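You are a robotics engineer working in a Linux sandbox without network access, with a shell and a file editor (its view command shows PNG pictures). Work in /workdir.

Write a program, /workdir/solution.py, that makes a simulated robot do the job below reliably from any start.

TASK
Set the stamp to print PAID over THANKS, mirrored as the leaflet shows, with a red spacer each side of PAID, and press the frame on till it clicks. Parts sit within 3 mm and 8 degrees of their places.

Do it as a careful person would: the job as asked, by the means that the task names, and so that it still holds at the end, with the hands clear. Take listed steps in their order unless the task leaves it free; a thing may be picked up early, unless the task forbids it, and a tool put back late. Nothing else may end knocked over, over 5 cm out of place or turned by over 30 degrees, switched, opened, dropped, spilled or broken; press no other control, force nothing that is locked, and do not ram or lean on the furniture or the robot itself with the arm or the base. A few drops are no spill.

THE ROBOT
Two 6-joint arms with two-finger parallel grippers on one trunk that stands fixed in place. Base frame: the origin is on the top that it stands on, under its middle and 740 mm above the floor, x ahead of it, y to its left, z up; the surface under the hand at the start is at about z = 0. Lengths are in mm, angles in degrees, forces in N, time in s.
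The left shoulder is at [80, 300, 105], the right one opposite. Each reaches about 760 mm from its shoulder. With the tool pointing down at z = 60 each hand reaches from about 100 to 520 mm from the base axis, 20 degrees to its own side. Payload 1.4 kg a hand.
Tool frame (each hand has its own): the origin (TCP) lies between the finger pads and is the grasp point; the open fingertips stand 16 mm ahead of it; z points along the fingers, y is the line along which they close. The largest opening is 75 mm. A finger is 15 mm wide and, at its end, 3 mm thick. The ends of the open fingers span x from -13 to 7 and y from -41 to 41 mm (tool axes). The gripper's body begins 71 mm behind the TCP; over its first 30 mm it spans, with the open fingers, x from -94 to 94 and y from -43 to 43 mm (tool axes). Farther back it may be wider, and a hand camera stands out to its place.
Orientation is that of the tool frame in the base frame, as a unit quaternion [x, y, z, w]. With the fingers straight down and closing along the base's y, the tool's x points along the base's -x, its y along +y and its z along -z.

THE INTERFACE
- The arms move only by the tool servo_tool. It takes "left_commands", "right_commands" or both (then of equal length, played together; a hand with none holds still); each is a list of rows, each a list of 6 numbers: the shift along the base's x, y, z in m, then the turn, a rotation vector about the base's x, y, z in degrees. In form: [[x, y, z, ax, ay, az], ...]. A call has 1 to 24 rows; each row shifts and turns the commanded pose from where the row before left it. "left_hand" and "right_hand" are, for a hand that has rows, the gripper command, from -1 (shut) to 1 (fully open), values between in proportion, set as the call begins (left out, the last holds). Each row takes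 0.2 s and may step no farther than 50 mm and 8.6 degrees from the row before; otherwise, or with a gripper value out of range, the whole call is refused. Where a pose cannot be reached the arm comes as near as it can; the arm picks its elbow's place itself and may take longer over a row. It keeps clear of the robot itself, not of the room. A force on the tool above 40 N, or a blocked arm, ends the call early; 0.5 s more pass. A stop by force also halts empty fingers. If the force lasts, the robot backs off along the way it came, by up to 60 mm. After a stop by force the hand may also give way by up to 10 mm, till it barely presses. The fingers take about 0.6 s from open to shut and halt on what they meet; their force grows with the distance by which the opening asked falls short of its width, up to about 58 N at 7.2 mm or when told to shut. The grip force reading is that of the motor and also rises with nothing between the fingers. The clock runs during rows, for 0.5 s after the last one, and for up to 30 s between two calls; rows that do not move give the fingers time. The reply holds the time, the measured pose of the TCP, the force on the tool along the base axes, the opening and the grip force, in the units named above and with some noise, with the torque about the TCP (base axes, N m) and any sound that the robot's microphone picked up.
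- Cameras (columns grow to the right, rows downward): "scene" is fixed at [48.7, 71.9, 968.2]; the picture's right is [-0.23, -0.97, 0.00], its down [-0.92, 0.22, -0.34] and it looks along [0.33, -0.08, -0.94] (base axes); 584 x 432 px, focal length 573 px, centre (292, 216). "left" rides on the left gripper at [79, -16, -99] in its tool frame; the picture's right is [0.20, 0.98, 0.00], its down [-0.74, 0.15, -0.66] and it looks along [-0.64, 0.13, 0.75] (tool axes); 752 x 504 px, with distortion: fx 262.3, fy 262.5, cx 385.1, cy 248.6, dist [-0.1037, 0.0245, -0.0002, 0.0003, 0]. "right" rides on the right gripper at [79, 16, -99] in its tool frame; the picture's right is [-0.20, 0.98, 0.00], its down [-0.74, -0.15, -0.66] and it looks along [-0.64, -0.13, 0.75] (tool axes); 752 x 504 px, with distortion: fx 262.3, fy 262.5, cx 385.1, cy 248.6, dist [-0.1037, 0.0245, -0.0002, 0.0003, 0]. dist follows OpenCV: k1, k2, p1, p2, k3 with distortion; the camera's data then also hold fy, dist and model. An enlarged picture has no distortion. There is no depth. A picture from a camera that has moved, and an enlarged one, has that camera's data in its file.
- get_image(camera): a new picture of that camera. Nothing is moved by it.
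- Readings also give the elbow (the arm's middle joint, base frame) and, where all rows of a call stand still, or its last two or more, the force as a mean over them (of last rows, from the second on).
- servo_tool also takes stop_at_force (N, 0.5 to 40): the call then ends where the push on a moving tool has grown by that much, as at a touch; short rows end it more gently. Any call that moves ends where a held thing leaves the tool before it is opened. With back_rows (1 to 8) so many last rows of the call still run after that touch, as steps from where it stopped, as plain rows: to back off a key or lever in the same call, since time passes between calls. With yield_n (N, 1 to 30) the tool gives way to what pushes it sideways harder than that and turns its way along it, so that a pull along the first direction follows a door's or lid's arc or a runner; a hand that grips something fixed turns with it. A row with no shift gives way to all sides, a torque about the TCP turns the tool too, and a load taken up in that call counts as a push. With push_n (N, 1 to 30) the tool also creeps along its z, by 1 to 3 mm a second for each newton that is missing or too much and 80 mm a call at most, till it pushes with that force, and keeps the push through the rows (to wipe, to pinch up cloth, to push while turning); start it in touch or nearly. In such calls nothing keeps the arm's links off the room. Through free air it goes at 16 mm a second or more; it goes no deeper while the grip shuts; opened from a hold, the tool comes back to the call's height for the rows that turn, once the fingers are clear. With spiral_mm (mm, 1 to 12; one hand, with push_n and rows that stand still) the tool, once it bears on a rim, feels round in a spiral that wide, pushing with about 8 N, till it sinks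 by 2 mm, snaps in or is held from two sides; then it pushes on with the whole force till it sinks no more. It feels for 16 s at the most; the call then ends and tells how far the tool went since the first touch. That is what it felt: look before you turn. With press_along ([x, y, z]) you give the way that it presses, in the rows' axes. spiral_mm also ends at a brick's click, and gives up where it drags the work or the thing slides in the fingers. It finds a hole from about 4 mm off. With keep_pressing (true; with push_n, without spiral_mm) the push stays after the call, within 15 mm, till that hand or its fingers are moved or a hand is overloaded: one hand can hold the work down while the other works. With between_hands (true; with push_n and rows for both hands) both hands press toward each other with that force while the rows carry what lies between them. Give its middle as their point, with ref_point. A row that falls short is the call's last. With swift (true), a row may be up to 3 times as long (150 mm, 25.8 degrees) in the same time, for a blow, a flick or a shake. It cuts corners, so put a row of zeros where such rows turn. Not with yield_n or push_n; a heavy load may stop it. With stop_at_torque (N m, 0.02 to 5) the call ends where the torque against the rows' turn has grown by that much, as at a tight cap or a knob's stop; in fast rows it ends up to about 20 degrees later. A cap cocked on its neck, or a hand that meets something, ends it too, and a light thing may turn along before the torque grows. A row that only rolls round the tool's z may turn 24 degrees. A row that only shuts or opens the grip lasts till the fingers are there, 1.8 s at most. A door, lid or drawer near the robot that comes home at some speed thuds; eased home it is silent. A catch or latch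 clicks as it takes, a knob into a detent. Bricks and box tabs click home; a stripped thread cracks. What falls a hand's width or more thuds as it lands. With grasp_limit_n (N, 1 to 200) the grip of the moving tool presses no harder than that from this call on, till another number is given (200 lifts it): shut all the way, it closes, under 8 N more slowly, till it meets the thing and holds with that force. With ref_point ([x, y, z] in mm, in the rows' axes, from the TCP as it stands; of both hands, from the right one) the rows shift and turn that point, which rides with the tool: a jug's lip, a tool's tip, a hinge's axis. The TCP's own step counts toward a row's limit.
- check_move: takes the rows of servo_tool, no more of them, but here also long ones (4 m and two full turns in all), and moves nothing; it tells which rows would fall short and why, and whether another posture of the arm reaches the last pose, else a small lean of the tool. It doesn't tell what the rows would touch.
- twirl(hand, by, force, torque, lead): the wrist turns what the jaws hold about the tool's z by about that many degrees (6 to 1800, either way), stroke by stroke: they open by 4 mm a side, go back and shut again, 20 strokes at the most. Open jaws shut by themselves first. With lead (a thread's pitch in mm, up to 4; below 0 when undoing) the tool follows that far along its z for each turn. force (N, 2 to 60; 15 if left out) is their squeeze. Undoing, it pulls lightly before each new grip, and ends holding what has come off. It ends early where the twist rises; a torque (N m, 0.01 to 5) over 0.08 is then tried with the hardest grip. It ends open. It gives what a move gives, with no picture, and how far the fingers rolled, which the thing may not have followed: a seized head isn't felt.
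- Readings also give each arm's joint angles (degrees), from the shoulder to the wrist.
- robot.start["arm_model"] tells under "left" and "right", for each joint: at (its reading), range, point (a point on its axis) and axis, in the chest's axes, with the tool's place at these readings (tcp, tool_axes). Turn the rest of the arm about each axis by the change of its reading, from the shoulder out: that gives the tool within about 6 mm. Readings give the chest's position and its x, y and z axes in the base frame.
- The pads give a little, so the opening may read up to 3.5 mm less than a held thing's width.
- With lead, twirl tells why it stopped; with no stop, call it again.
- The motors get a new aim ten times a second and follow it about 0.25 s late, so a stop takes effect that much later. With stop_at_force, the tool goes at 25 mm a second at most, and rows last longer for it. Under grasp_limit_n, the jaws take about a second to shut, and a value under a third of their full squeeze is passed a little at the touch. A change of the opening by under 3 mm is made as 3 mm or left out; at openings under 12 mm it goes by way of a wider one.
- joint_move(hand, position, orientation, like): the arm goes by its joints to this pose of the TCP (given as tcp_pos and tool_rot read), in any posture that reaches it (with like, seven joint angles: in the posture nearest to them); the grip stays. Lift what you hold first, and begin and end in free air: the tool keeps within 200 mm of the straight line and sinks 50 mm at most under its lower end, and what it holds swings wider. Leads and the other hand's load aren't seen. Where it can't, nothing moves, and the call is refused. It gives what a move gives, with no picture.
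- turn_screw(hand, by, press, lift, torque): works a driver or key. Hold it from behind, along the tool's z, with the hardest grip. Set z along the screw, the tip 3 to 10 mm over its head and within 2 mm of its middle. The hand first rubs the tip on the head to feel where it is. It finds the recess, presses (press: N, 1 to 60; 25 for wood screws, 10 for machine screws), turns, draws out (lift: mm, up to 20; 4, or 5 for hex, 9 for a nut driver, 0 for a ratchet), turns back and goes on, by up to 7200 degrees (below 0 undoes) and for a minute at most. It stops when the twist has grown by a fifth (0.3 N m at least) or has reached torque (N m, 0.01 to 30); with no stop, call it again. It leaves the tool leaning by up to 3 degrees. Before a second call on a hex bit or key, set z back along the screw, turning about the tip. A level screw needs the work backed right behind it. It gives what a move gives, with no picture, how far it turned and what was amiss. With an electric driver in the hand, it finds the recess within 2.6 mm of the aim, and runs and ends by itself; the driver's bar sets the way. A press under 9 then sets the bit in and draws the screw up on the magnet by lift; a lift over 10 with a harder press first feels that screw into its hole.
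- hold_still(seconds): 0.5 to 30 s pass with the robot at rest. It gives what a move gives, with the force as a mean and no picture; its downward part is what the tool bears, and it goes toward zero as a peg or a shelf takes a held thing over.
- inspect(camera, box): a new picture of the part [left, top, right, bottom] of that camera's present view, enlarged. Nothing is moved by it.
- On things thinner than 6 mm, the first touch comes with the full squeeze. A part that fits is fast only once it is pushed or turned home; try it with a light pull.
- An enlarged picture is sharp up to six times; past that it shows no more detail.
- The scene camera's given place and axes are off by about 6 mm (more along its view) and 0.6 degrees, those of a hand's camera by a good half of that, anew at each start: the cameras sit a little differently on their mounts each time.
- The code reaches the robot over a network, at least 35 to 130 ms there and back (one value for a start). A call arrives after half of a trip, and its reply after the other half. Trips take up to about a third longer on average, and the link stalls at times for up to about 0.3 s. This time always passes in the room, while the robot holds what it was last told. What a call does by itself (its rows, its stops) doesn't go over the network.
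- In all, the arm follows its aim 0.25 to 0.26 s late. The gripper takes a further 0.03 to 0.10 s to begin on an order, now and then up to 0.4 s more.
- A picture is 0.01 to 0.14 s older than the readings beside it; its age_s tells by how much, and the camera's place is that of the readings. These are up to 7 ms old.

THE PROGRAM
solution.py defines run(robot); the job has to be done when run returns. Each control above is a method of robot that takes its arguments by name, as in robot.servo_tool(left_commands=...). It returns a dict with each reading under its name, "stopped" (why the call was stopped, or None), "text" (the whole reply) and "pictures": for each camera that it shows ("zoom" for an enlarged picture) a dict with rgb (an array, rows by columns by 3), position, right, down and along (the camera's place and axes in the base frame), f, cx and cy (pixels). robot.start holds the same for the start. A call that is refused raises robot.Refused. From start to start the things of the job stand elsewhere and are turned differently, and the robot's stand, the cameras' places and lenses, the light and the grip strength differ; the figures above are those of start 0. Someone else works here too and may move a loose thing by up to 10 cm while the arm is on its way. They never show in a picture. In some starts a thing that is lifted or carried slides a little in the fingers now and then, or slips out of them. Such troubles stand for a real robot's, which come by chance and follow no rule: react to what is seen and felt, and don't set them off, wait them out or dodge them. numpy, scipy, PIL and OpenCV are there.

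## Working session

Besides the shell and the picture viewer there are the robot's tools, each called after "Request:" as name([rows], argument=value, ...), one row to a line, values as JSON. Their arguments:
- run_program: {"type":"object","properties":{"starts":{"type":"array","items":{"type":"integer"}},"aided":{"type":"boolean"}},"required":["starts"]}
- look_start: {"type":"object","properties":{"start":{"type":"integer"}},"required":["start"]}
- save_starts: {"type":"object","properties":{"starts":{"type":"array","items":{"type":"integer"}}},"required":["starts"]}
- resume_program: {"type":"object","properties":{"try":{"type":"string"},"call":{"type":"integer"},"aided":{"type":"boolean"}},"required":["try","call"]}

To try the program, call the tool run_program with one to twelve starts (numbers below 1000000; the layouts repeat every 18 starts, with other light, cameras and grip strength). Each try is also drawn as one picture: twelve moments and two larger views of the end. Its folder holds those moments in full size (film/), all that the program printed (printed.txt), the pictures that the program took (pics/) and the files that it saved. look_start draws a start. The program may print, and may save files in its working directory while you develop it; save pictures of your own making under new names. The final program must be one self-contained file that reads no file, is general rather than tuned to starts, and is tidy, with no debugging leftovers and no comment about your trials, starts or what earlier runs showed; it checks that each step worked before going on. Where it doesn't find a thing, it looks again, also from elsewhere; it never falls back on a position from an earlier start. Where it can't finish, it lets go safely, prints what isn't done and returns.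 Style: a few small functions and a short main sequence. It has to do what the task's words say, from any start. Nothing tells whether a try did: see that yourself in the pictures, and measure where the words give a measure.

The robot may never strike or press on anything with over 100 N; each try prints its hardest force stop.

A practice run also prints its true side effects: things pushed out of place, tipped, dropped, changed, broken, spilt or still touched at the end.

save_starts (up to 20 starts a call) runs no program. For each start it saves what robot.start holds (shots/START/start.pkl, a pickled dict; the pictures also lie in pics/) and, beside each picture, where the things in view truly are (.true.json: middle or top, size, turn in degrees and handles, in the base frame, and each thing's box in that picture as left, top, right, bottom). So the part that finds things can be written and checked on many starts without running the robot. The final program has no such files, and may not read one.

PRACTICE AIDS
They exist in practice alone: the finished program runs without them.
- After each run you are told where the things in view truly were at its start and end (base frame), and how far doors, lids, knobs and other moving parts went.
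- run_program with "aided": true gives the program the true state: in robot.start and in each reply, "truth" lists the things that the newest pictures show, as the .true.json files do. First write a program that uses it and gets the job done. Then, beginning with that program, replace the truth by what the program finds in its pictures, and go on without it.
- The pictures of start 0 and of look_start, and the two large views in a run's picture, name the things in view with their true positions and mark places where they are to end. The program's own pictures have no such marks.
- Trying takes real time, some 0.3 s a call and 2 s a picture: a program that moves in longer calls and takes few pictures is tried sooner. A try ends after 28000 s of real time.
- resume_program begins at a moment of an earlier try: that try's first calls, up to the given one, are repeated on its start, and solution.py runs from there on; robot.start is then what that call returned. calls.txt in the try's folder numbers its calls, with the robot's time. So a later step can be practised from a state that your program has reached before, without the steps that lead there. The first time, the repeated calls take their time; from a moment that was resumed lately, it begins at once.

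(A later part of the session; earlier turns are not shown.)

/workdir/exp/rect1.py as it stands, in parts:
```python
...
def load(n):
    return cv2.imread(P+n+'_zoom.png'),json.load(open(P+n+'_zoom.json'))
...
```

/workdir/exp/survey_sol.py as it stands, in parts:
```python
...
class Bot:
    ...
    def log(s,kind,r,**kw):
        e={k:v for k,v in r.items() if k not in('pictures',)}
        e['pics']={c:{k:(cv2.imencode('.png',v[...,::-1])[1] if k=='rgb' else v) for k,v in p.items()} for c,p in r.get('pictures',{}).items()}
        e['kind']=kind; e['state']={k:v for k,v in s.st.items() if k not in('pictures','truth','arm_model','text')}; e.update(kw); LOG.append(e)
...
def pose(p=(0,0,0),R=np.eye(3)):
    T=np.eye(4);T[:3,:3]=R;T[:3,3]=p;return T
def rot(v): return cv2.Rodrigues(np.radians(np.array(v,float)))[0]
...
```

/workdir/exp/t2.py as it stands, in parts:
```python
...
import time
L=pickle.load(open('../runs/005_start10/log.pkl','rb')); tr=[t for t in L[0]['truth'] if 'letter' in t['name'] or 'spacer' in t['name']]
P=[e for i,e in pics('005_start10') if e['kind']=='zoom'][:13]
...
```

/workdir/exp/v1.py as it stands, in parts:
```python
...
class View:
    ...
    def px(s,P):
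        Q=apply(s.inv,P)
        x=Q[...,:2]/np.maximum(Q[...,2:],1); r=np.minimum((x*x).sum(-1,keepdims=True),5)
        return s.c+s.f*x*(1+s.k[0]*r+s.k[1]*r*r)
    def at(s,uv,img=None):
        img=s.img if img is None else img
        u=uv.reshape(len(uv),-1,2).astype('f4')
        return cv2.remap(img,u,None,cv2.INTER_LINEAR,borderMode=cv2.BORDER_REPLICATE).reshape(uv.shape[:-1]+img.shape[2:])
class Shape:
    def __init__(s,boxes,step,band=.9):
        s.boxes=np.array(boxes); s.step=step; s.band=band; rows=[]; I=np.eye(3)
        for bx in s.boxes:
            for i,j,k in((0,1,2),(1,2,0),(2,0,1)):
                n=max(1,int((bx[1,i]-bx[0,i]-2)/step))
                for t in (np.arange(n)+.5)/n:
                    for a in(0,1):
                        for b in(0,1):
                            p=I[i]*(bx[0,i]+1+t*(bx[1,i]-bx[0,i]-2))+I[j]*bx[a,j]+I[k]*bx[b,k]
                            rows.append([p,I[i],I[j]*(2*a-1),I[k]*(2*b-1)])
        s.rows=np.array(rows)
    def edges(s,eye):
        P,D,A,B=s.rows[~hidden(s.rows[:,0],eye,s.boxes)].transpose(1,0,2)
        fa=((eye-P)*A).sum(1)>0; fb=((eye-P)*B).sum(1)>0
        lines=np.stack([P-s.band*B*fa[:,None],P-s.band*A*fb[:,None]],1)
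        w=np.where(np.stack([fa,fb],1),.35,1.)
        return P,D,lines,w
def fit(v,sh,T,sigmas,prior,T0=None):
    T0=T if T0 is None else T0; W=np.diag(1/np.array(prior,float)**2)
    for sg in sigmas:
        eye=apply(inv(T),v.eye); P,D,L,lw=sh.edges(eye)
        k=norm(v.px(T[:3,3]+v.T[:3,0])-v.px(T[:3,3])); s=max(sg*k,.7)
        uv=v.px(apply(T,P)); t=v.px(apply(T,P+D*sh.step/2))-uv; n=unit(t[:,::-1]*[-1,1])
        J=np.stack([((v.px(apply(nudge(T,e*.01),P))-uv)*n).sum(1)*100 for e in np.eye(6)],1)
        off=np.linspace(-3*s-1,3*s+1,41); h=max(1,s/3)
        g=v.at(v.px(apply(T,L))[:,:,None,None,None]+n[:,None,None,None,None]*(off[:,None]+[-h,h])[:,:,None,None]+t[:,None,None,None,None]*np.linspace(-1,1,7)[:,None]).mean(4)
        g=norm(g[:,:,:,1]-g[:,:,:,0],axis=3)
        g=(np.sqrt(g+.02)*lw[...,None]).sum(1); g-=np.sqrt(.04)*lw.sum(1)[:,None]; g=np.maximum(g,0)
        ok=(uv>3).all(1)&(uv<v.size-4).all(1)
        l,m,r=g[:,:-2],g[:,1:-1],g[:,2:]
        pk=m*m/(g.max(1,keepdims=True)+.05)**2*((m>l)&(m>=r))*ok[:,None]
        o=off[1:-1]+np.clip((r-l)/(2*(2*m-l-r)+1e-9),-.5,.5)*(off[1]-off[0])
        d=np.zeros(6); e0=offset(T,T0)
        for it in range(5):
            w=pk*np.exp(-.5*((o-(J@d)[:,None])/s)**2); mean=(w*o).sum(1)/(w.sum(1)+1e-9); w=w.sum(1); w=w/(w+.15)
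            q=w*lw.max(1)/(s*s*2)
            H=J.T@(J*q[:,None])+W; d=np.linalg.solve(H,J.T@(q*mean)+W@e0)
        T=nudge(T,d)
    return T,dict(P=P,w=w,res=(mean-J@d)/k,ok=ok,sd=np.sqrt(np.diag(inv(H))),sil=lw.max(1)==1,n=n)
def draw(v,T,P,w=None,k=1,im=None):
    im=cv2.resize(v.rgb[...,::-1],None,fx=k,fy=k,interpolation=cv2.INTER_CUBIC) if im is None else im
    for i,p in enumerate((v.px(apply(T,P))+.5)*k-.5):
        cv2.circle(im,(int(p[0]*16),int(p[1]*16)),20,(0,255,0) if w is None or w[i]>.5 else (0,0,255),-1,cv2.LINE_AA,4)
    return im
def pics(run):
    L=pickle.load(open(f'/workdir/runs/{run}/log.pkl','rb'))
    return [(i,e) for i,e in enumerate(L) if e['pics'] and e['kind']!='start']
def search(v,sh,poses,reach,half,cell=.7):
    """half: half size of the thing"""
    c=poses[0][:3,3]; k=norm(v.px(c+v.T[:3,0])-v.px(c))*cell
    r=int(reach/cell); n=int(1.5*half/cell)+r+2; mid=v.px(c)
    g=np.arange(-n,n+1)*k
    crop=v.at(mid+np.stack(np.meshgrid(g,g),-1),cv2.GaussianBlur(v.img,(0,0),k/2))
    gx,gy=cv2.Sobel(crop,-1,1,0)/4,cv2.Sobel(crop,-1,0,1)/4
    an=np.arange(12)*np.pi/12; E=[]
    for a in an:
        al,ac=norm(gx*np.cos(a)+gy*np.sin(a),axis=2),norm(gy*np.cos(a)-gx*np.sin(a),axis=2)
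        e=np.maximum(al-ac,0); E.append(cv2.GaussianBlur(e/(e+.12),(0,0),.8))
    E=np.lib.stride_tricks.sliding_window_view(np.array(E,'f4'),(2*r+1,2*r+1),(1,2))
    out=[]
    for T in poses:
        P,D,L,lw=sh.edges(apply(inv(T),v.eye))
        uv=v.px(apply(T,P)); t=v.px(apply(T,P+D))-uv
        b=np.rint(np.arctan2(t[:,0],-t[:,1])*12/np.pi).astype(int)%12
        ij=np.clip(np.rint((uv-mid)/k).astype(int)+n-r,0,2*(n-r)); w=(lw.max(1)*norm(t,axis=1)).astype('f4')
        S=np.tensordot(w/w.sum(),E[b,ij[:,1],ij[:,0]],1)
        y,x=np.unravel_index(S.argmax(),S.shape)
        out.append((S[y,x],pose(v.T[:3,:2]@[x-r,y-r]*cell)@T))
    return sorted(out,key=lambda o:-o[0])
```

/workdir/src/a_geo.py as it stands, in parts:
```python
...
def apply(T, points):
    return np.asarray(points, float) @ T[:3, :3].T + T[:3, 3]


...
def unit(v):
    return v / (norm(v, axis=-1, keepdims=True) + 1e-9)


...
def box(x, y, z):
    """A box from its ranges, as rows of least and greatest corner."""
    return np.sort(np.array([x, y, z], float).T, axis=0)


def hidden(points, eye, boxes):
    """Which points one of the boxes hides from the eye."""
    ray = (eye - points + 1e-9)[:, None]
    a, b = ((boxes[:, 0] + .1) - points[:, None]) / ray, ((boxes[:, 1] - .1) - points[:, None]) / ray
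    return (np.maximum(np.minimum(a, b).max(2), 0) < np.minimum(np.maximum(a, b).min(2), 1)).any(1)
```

View /workdir/pics/m.png

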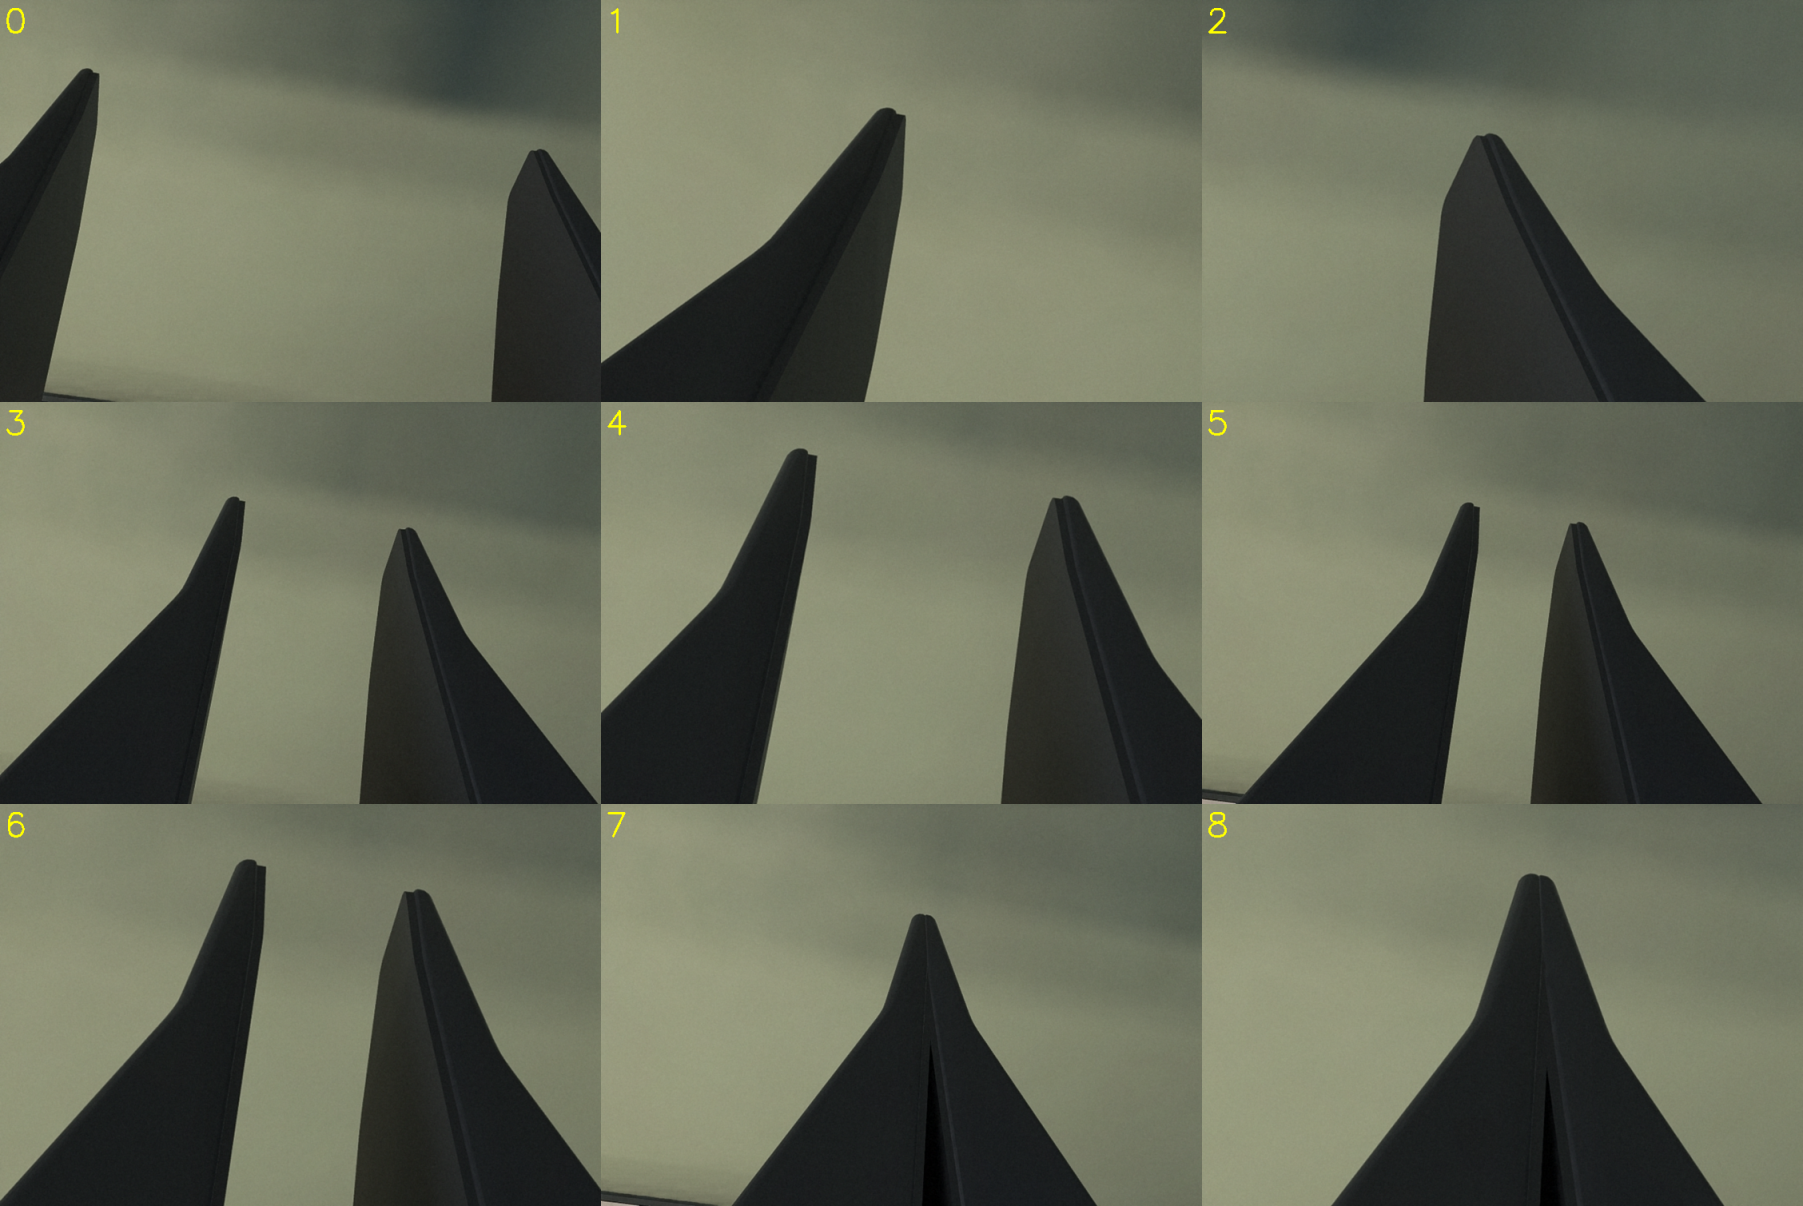

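View /workdir/pics/m2.png

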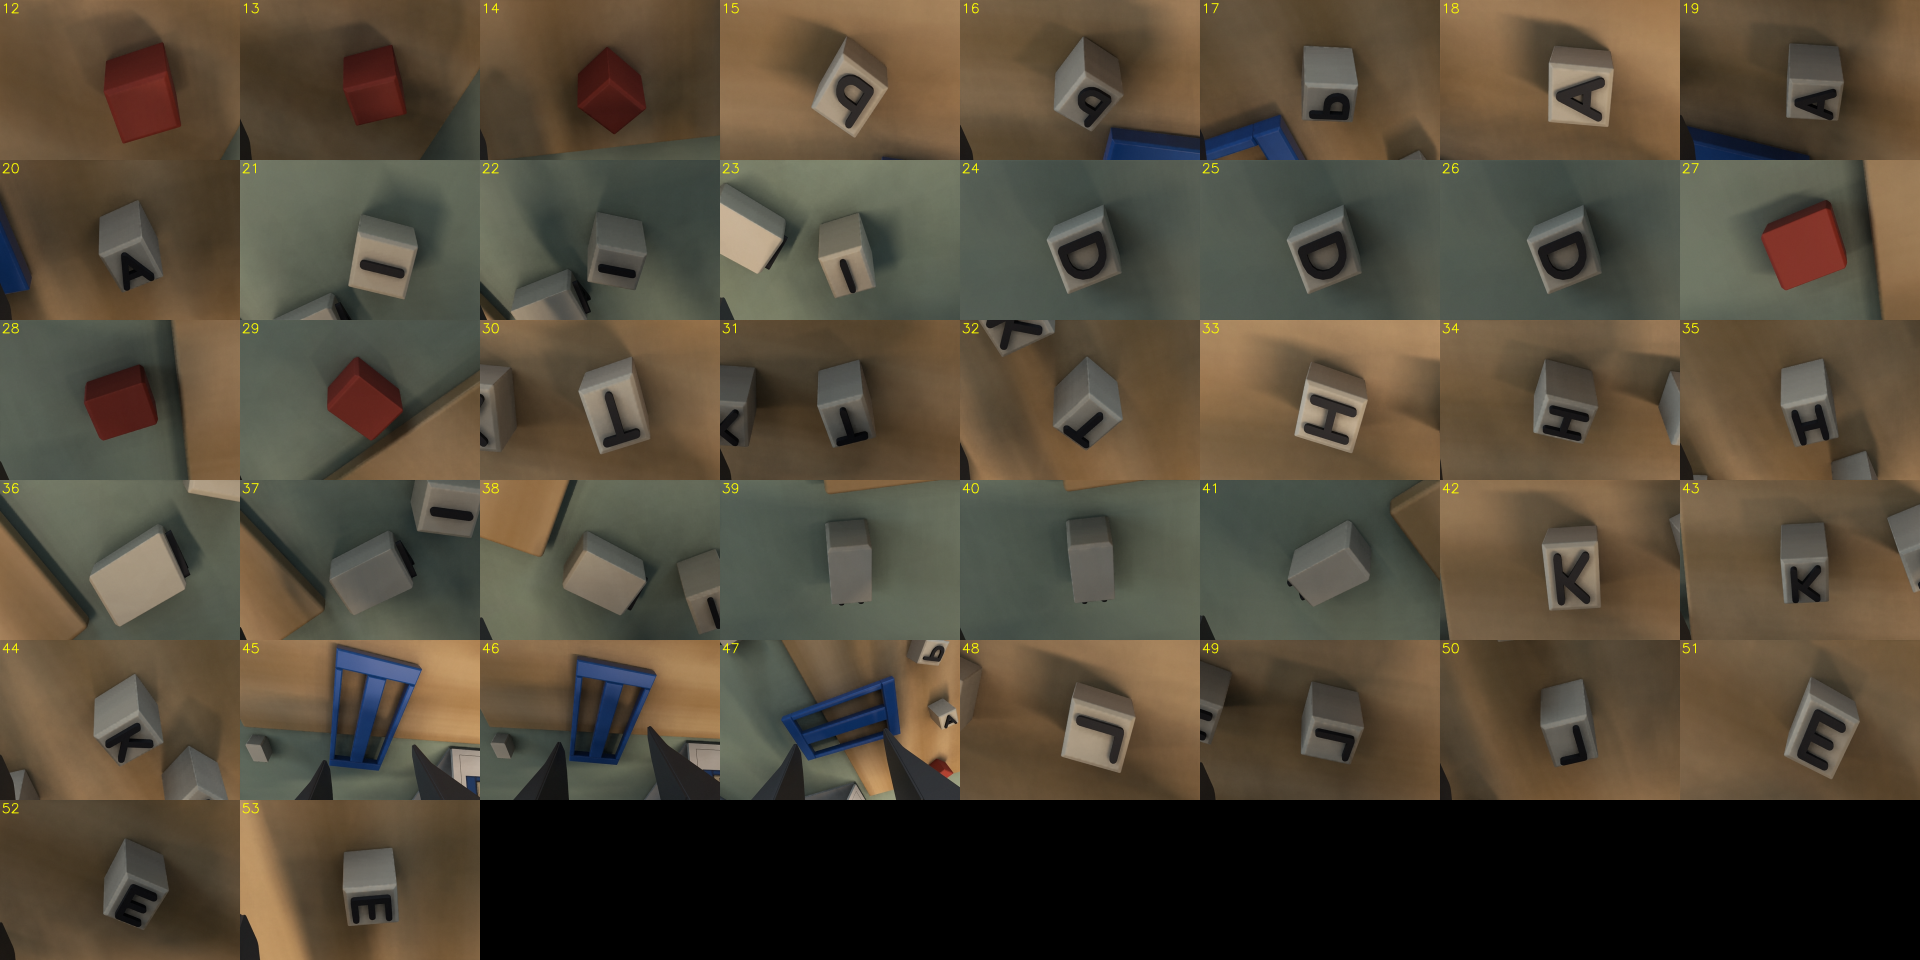

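```bash
cd /workdir; cat > exp/t5.py <<'E'
from v1 import *
P=[e for i,e in pics('008_start2') if e['kind']=='zoom']
ims=[]
for k,c in((36,(440,300)),(27,(390,260)),(39,(345,260)),(19,(420,260)),(38,(390,290)),(28,(380,260))):
    im=View(P[k]['pics']['zoom']).rgb[...,::-1].copy(); im=cv2.resize(cv2.getRectSubPix(im,(350,350),c),(640,640),interpolation=cv2.INTER_CUBIC); im=np.clip(im*(210/np.percentile(im,99.5)),0,255).astype('u1'); ims.append(im)
cv2.imwrite('../pics/m.png',np.vstack([np.hstack(ims[:3]),np.hstack(ims[3:])]))
E
cd exp; python3 t5.py
```

```text
(no output)
```

View /workdir/pics/m.png

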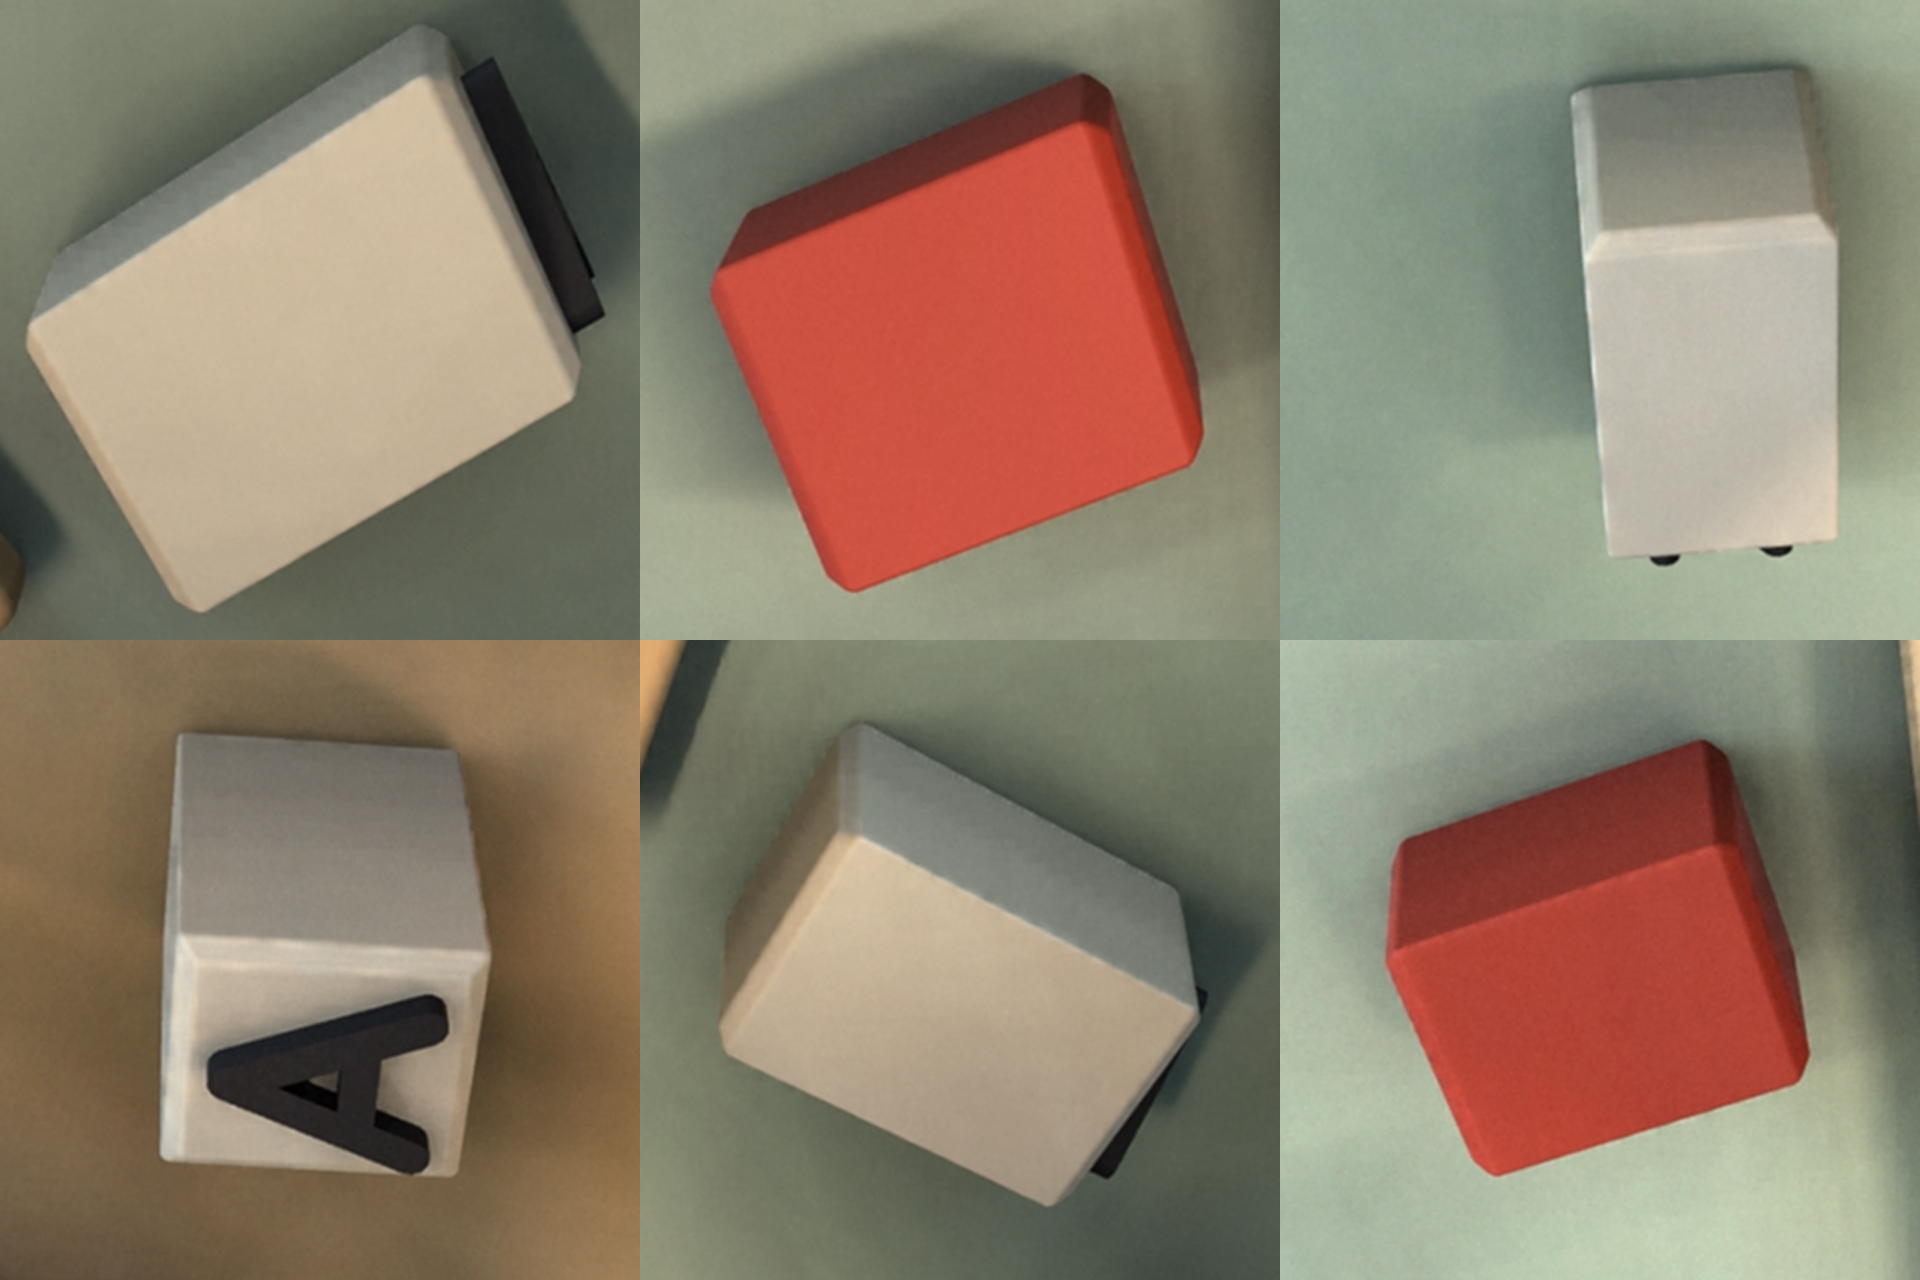

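```bash
cd /workdir; python3 - <<'E'
s=open('exp/v1.py').read()
a=s.index('class Shape'); b=s.index('def fit')
s=s[:a]+'''class Shape:
    def __init__(s,boxes,step,bevel=1.):
        s.boxes=np.array(boxes); s.step=step; rows=[]; I=np.eye(3)
        for bx in s.boxes:
            for i,j,k in((0,1,2),(1,2,0),(2,0,1)):
                L=bx[1,i]-bx[0,i]-3; n=max(1,int(L/step))
                for t in (np.arange(n)+.5)/n:
                    for a in(0,1):
                        for b in(0,1):
                            p=I[i]*(bx[0,i]+1.5+t*L)+I[j]*bx[a,j]+I[k]*bx[b,k]
                            A,B=I[j]*(2*a-1),I[k]*(2*b-1); c=bevel*(i<2)
                            rows.append([p,I[i],p-c*B,p-c*A,A,A+B,B])
        s.rows=np.array(rows)
    def edges(s,eye):
        R=s.rows[~hidden(s.rows[:,0],eye,s.boxes)]; P=R[:,0]
        front=((eye-P)[:,None]*R[:,4:]).sum(2)>0
        w=np.array([0,1,.35])[front[:,:2].astype(int)+front[:,1:]]
        return P,R[:,1],R[:,2:4],w
'''+s[b:]
s=s.replace("uv=v.px(apply(T,P)); t=v.px(apply(T,P+D))-uv","P=L[np.arange(len(P)),lw.argmax(1)]; uv=v.px(apply(T,P)); t=v.px(apply(T,P+D))-uv")
s=s.replace("return T,dict(P=P,","return T,dict(P=L[np.arange(len(P)),lw.argmax(1)],")
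open('exp/v1.py','w').write(s)
E
cat > exp/t6.py <<'E'
from v1 import *
L=pickle.load(open('../runs/008_start2/log.pkl','rb')); tr=L[0]['truth']
P=[e for i,e in pics('008_start2') if e['kind']=='zoom' and 'target' in e]
ims=[];keep=[]
for e in P:
    t=min(tr,key=lambda t:norm(e['target']-t['centre']))
    if 'frame' in t['name']: continue
    v=View(e['pics']['zoom']); H=21 if 'spacer' in t['name'] else 24
    c=np.array(t['centre']); rest=np.eye(3)
    if t['tilt']<10: c[2]=t['foot_top_z'][0]+H/2; ys=t['yaw']+np.array([-4,0,4])
    else: rest=rot(y=90) if t['foot_top_z'][1]<15 else rot(x=90); ys=range(0,180,8)
    sh=Shape([box((-7,7),(-8,8),(-H/2,H/2))],1.5)
    o=search(v,sh,[pose(v.eye+(c-v.eye)*s,rot(z=y)@rest) for s in(1,.96,1.04,1.08) for y in ys],12,16,.5)
    T,I=fit(v,sh,o[0][1],[.4,.3,.2,.15],[10,10,10,4,4,4])
    keep.append((t,e,T,H))
    im=draw(v,T,I['P'],I['w'],1); u=(v.px(T[:3,3])).astype(int); ims.append(cv2.getRectSubPix(im,(310,310),(float(u[0]),float(u[1]))))
pickle.dump(keep,open('keep.pkl','wb'))
while len(ims)%7: ims.append(ims[0]*0)
cv2.imwrite('../pics/m.png',cv2.resize(np.vstack([np.hstack(ims[i:i+7]) for i in range(0,len(ims),7)]),None,fx=.8,fy=.8,interpolation=cv2.INTER_AREA))
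for sp in(21,24):
  for c in(.6,.8,1,1.2):
    out=[]
    for dh in(-1,-.5,-.25,0,.25,.5,1):
        sh=Shape([box((-7,7),(-8,8),(-(sp+dh)/2,(sp+dh)/2))],1.5,c); r=[]
        for t,e,T,H in keep:
            if H!=sp: continue
            if 'v' not in e: e['v']=View(e['pics']['zoom'])
            T2,I=fit(e['v'],sh,T,[.2,.1],[10,10,10,4,4,4]); m=I['sil']; r.append(np.sqrt(np.average(I['res'][m]**2,weights=I['w'][m])))
        out.append(np.mean(r)*100)
    print(sp,c,np.array(out))
E
cd exp; python3 t6.py
```

```text
21 0.6 [5.88 4.28 3.45 3.91 4.15 5.09 5.54]
21 0.8 [5.36 4.63 3.41 2.8  3.66 4.35 5.83]
21 1 [6.11 4.82 4.16 2.5  2.49 3.93 5.31]
21 1.2 [6.2  5.54 4.71 4.25 3.22 3.71 4.9 ]
24 0.6 [3.89 3.44 3.68 3.72 3.98 4.25 4.56]
24 0.8 [4.31 3.57 3.33 3.45 3.81 3.82 4.33]
24 1 [4.61 4.09 3.69 3.31 3.34 3.73 3.97]
24 1.2 [5.04 4.9  4.5  4.22 3.82 3.72 4.05]
```

View /workdir/pics/m.png

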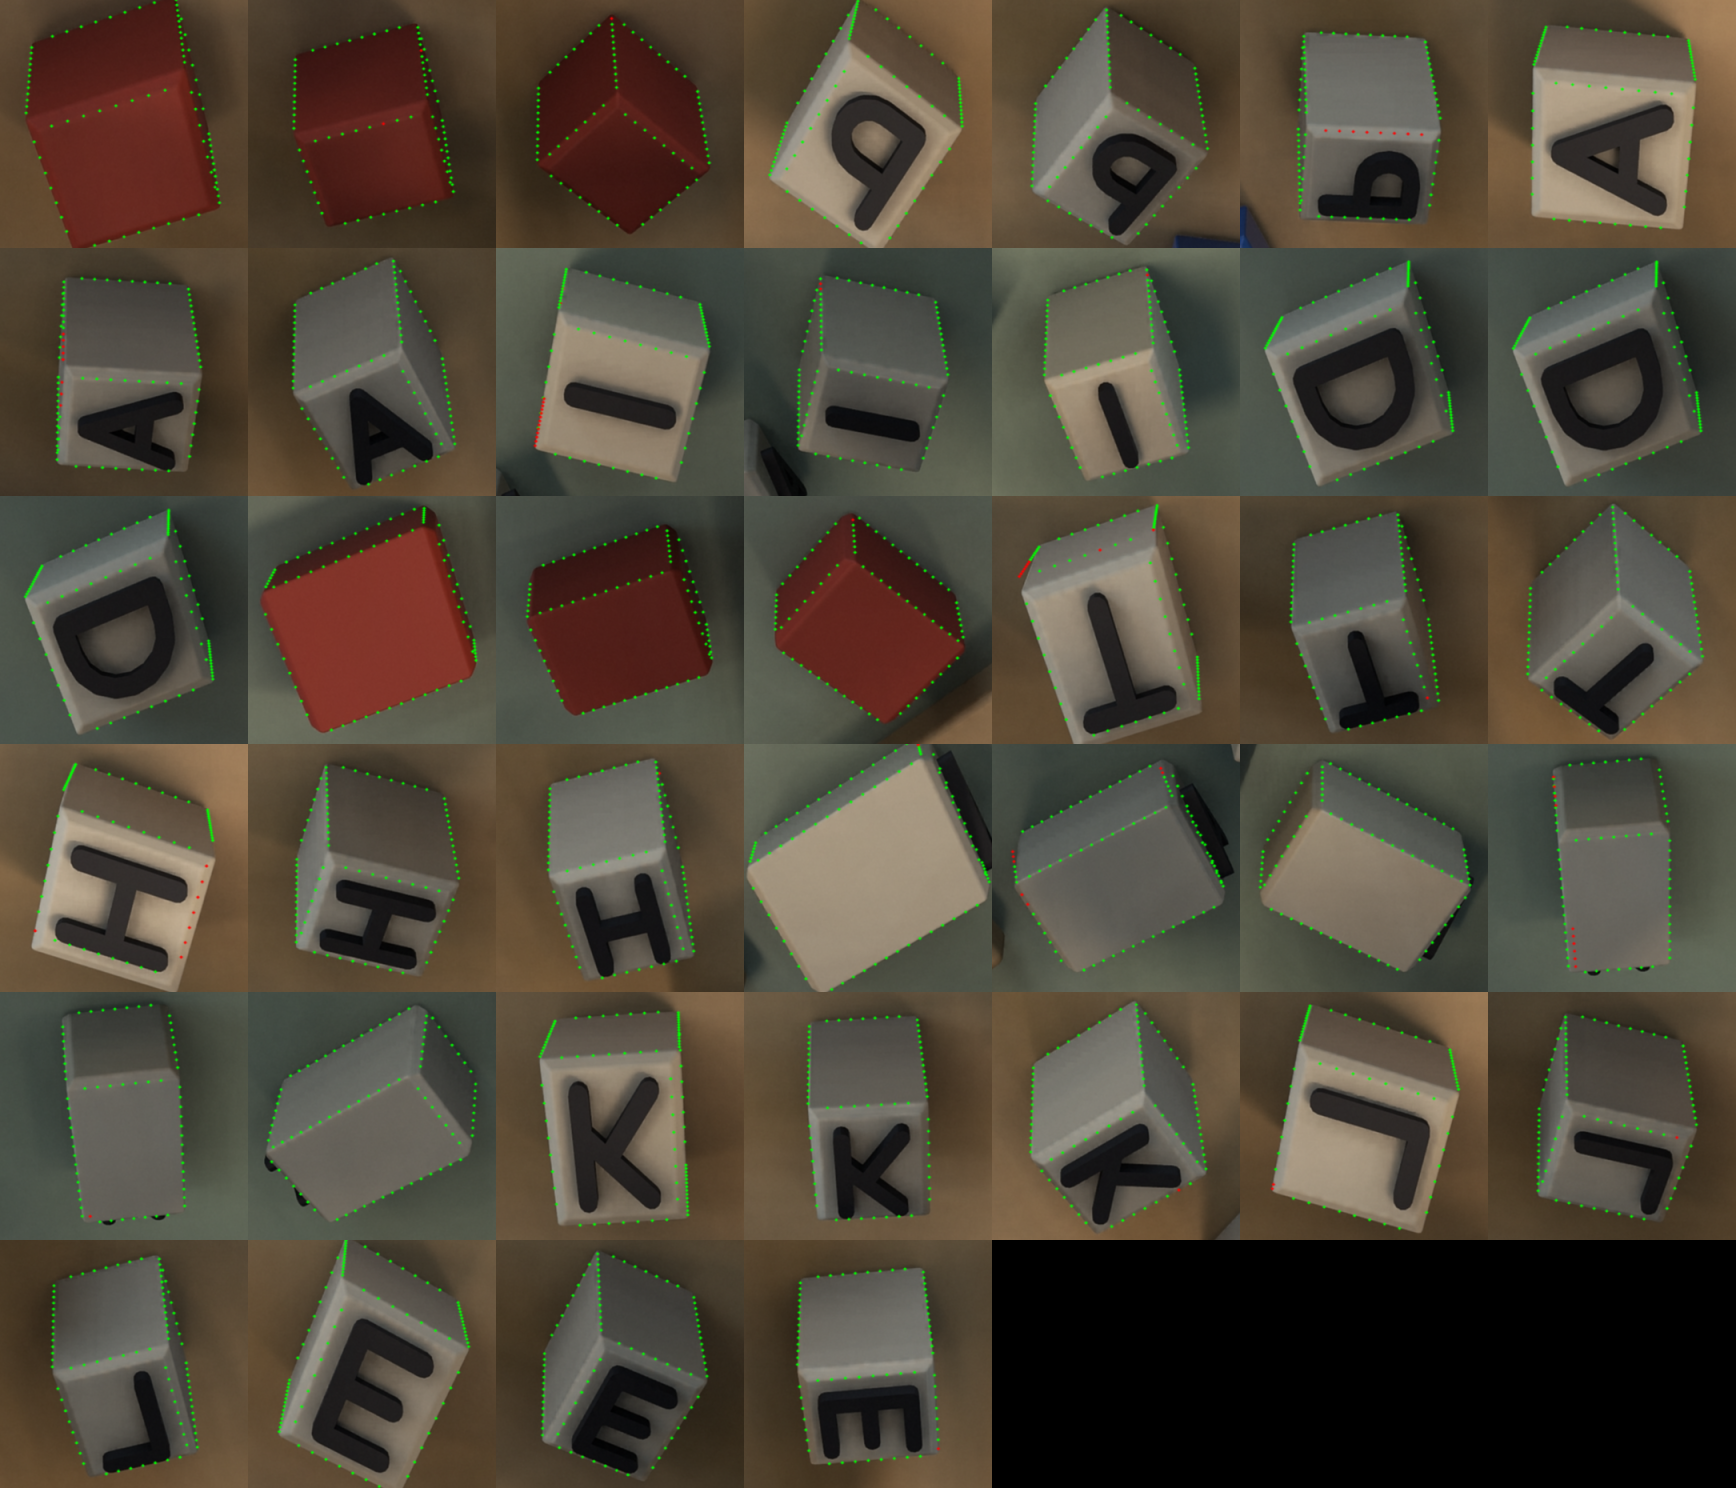

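```bash
cd /workdir; cat > exp/t7.py <<'E'
from v1 import *
keep=pickle.load(open('keep.pkl','rb'))
sel=[keep[i] for i in(3,6,9,12,19,22,30,33,36)]
L=pickle.load(open('../runs/005_start10/log.pkl','rb')); tr=[t for t in L[0]['truth'] if 'letter' in t['name'] or 'spacer' in t['name']]
P=[e for i,e in pics('005_start10') if e['kind']=='zoom'][:13]
sh=Shape([box((-7,7),(-8,8),(-12,12))],1.5)
for e,t in zip(P,tr):
    if t['name'][7] in'nst' and t['tilt']<10 and 'letter' in t['name']:
        v=View(e['pics']['zoom']); c=np.array(t['centre']);c[2]=t['foot_top_z'][0]+12
        o=search(v,sh,[pose(v.eye+(c-v.eye)*s,rot(z=y+t['yaw'])) for s in(1,.97,1.03) for y in(-3,0,3)],20,16,.5)
        T,I=fit(v,sh,o[0][1],[.4,.3,.2,.15],[10,10,10,4,4,4]); sel.append((t,e,T,24))
ims=[]
for t,e,T,H in sel:
    v=View(e['pics']['zoom']); g=(np.arange(450)-224.5)/25
    X,Y=np.meshgrid(g,-g); im=v.at(v.px(apply(T,np.stack([X,Y,X*0+14],-1))),v.rgb)[...,::-1]
    im=np.clip(im*(220/np.percentile(im,99.5)),0,255).astype('u1')
    for k in range(-8,9):
        p=int(224.5+k*25); col=(0,0,255) if k==0 else (0,200,0) if k%5==0 else (200,120,0)
        im[p,::3]=col; im[::3,p]=col
    cv2.putText(im,'%s %s'%(t['name'][7],np.round(unit(apply(inv(T),v.eye)),2)),(5,20),0,.6,(0,255,255),2); ims.append(im)
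cv2.imwrite('../pics/m.png',np.vstack([np.hstack(ims[i:i+4]) for i in range(0,len(ims),4)]))
pickle.dump(sel,open('sel.pkl','wb'))
E
cd exp; python3 t7.py
```

```text
(no output)
```

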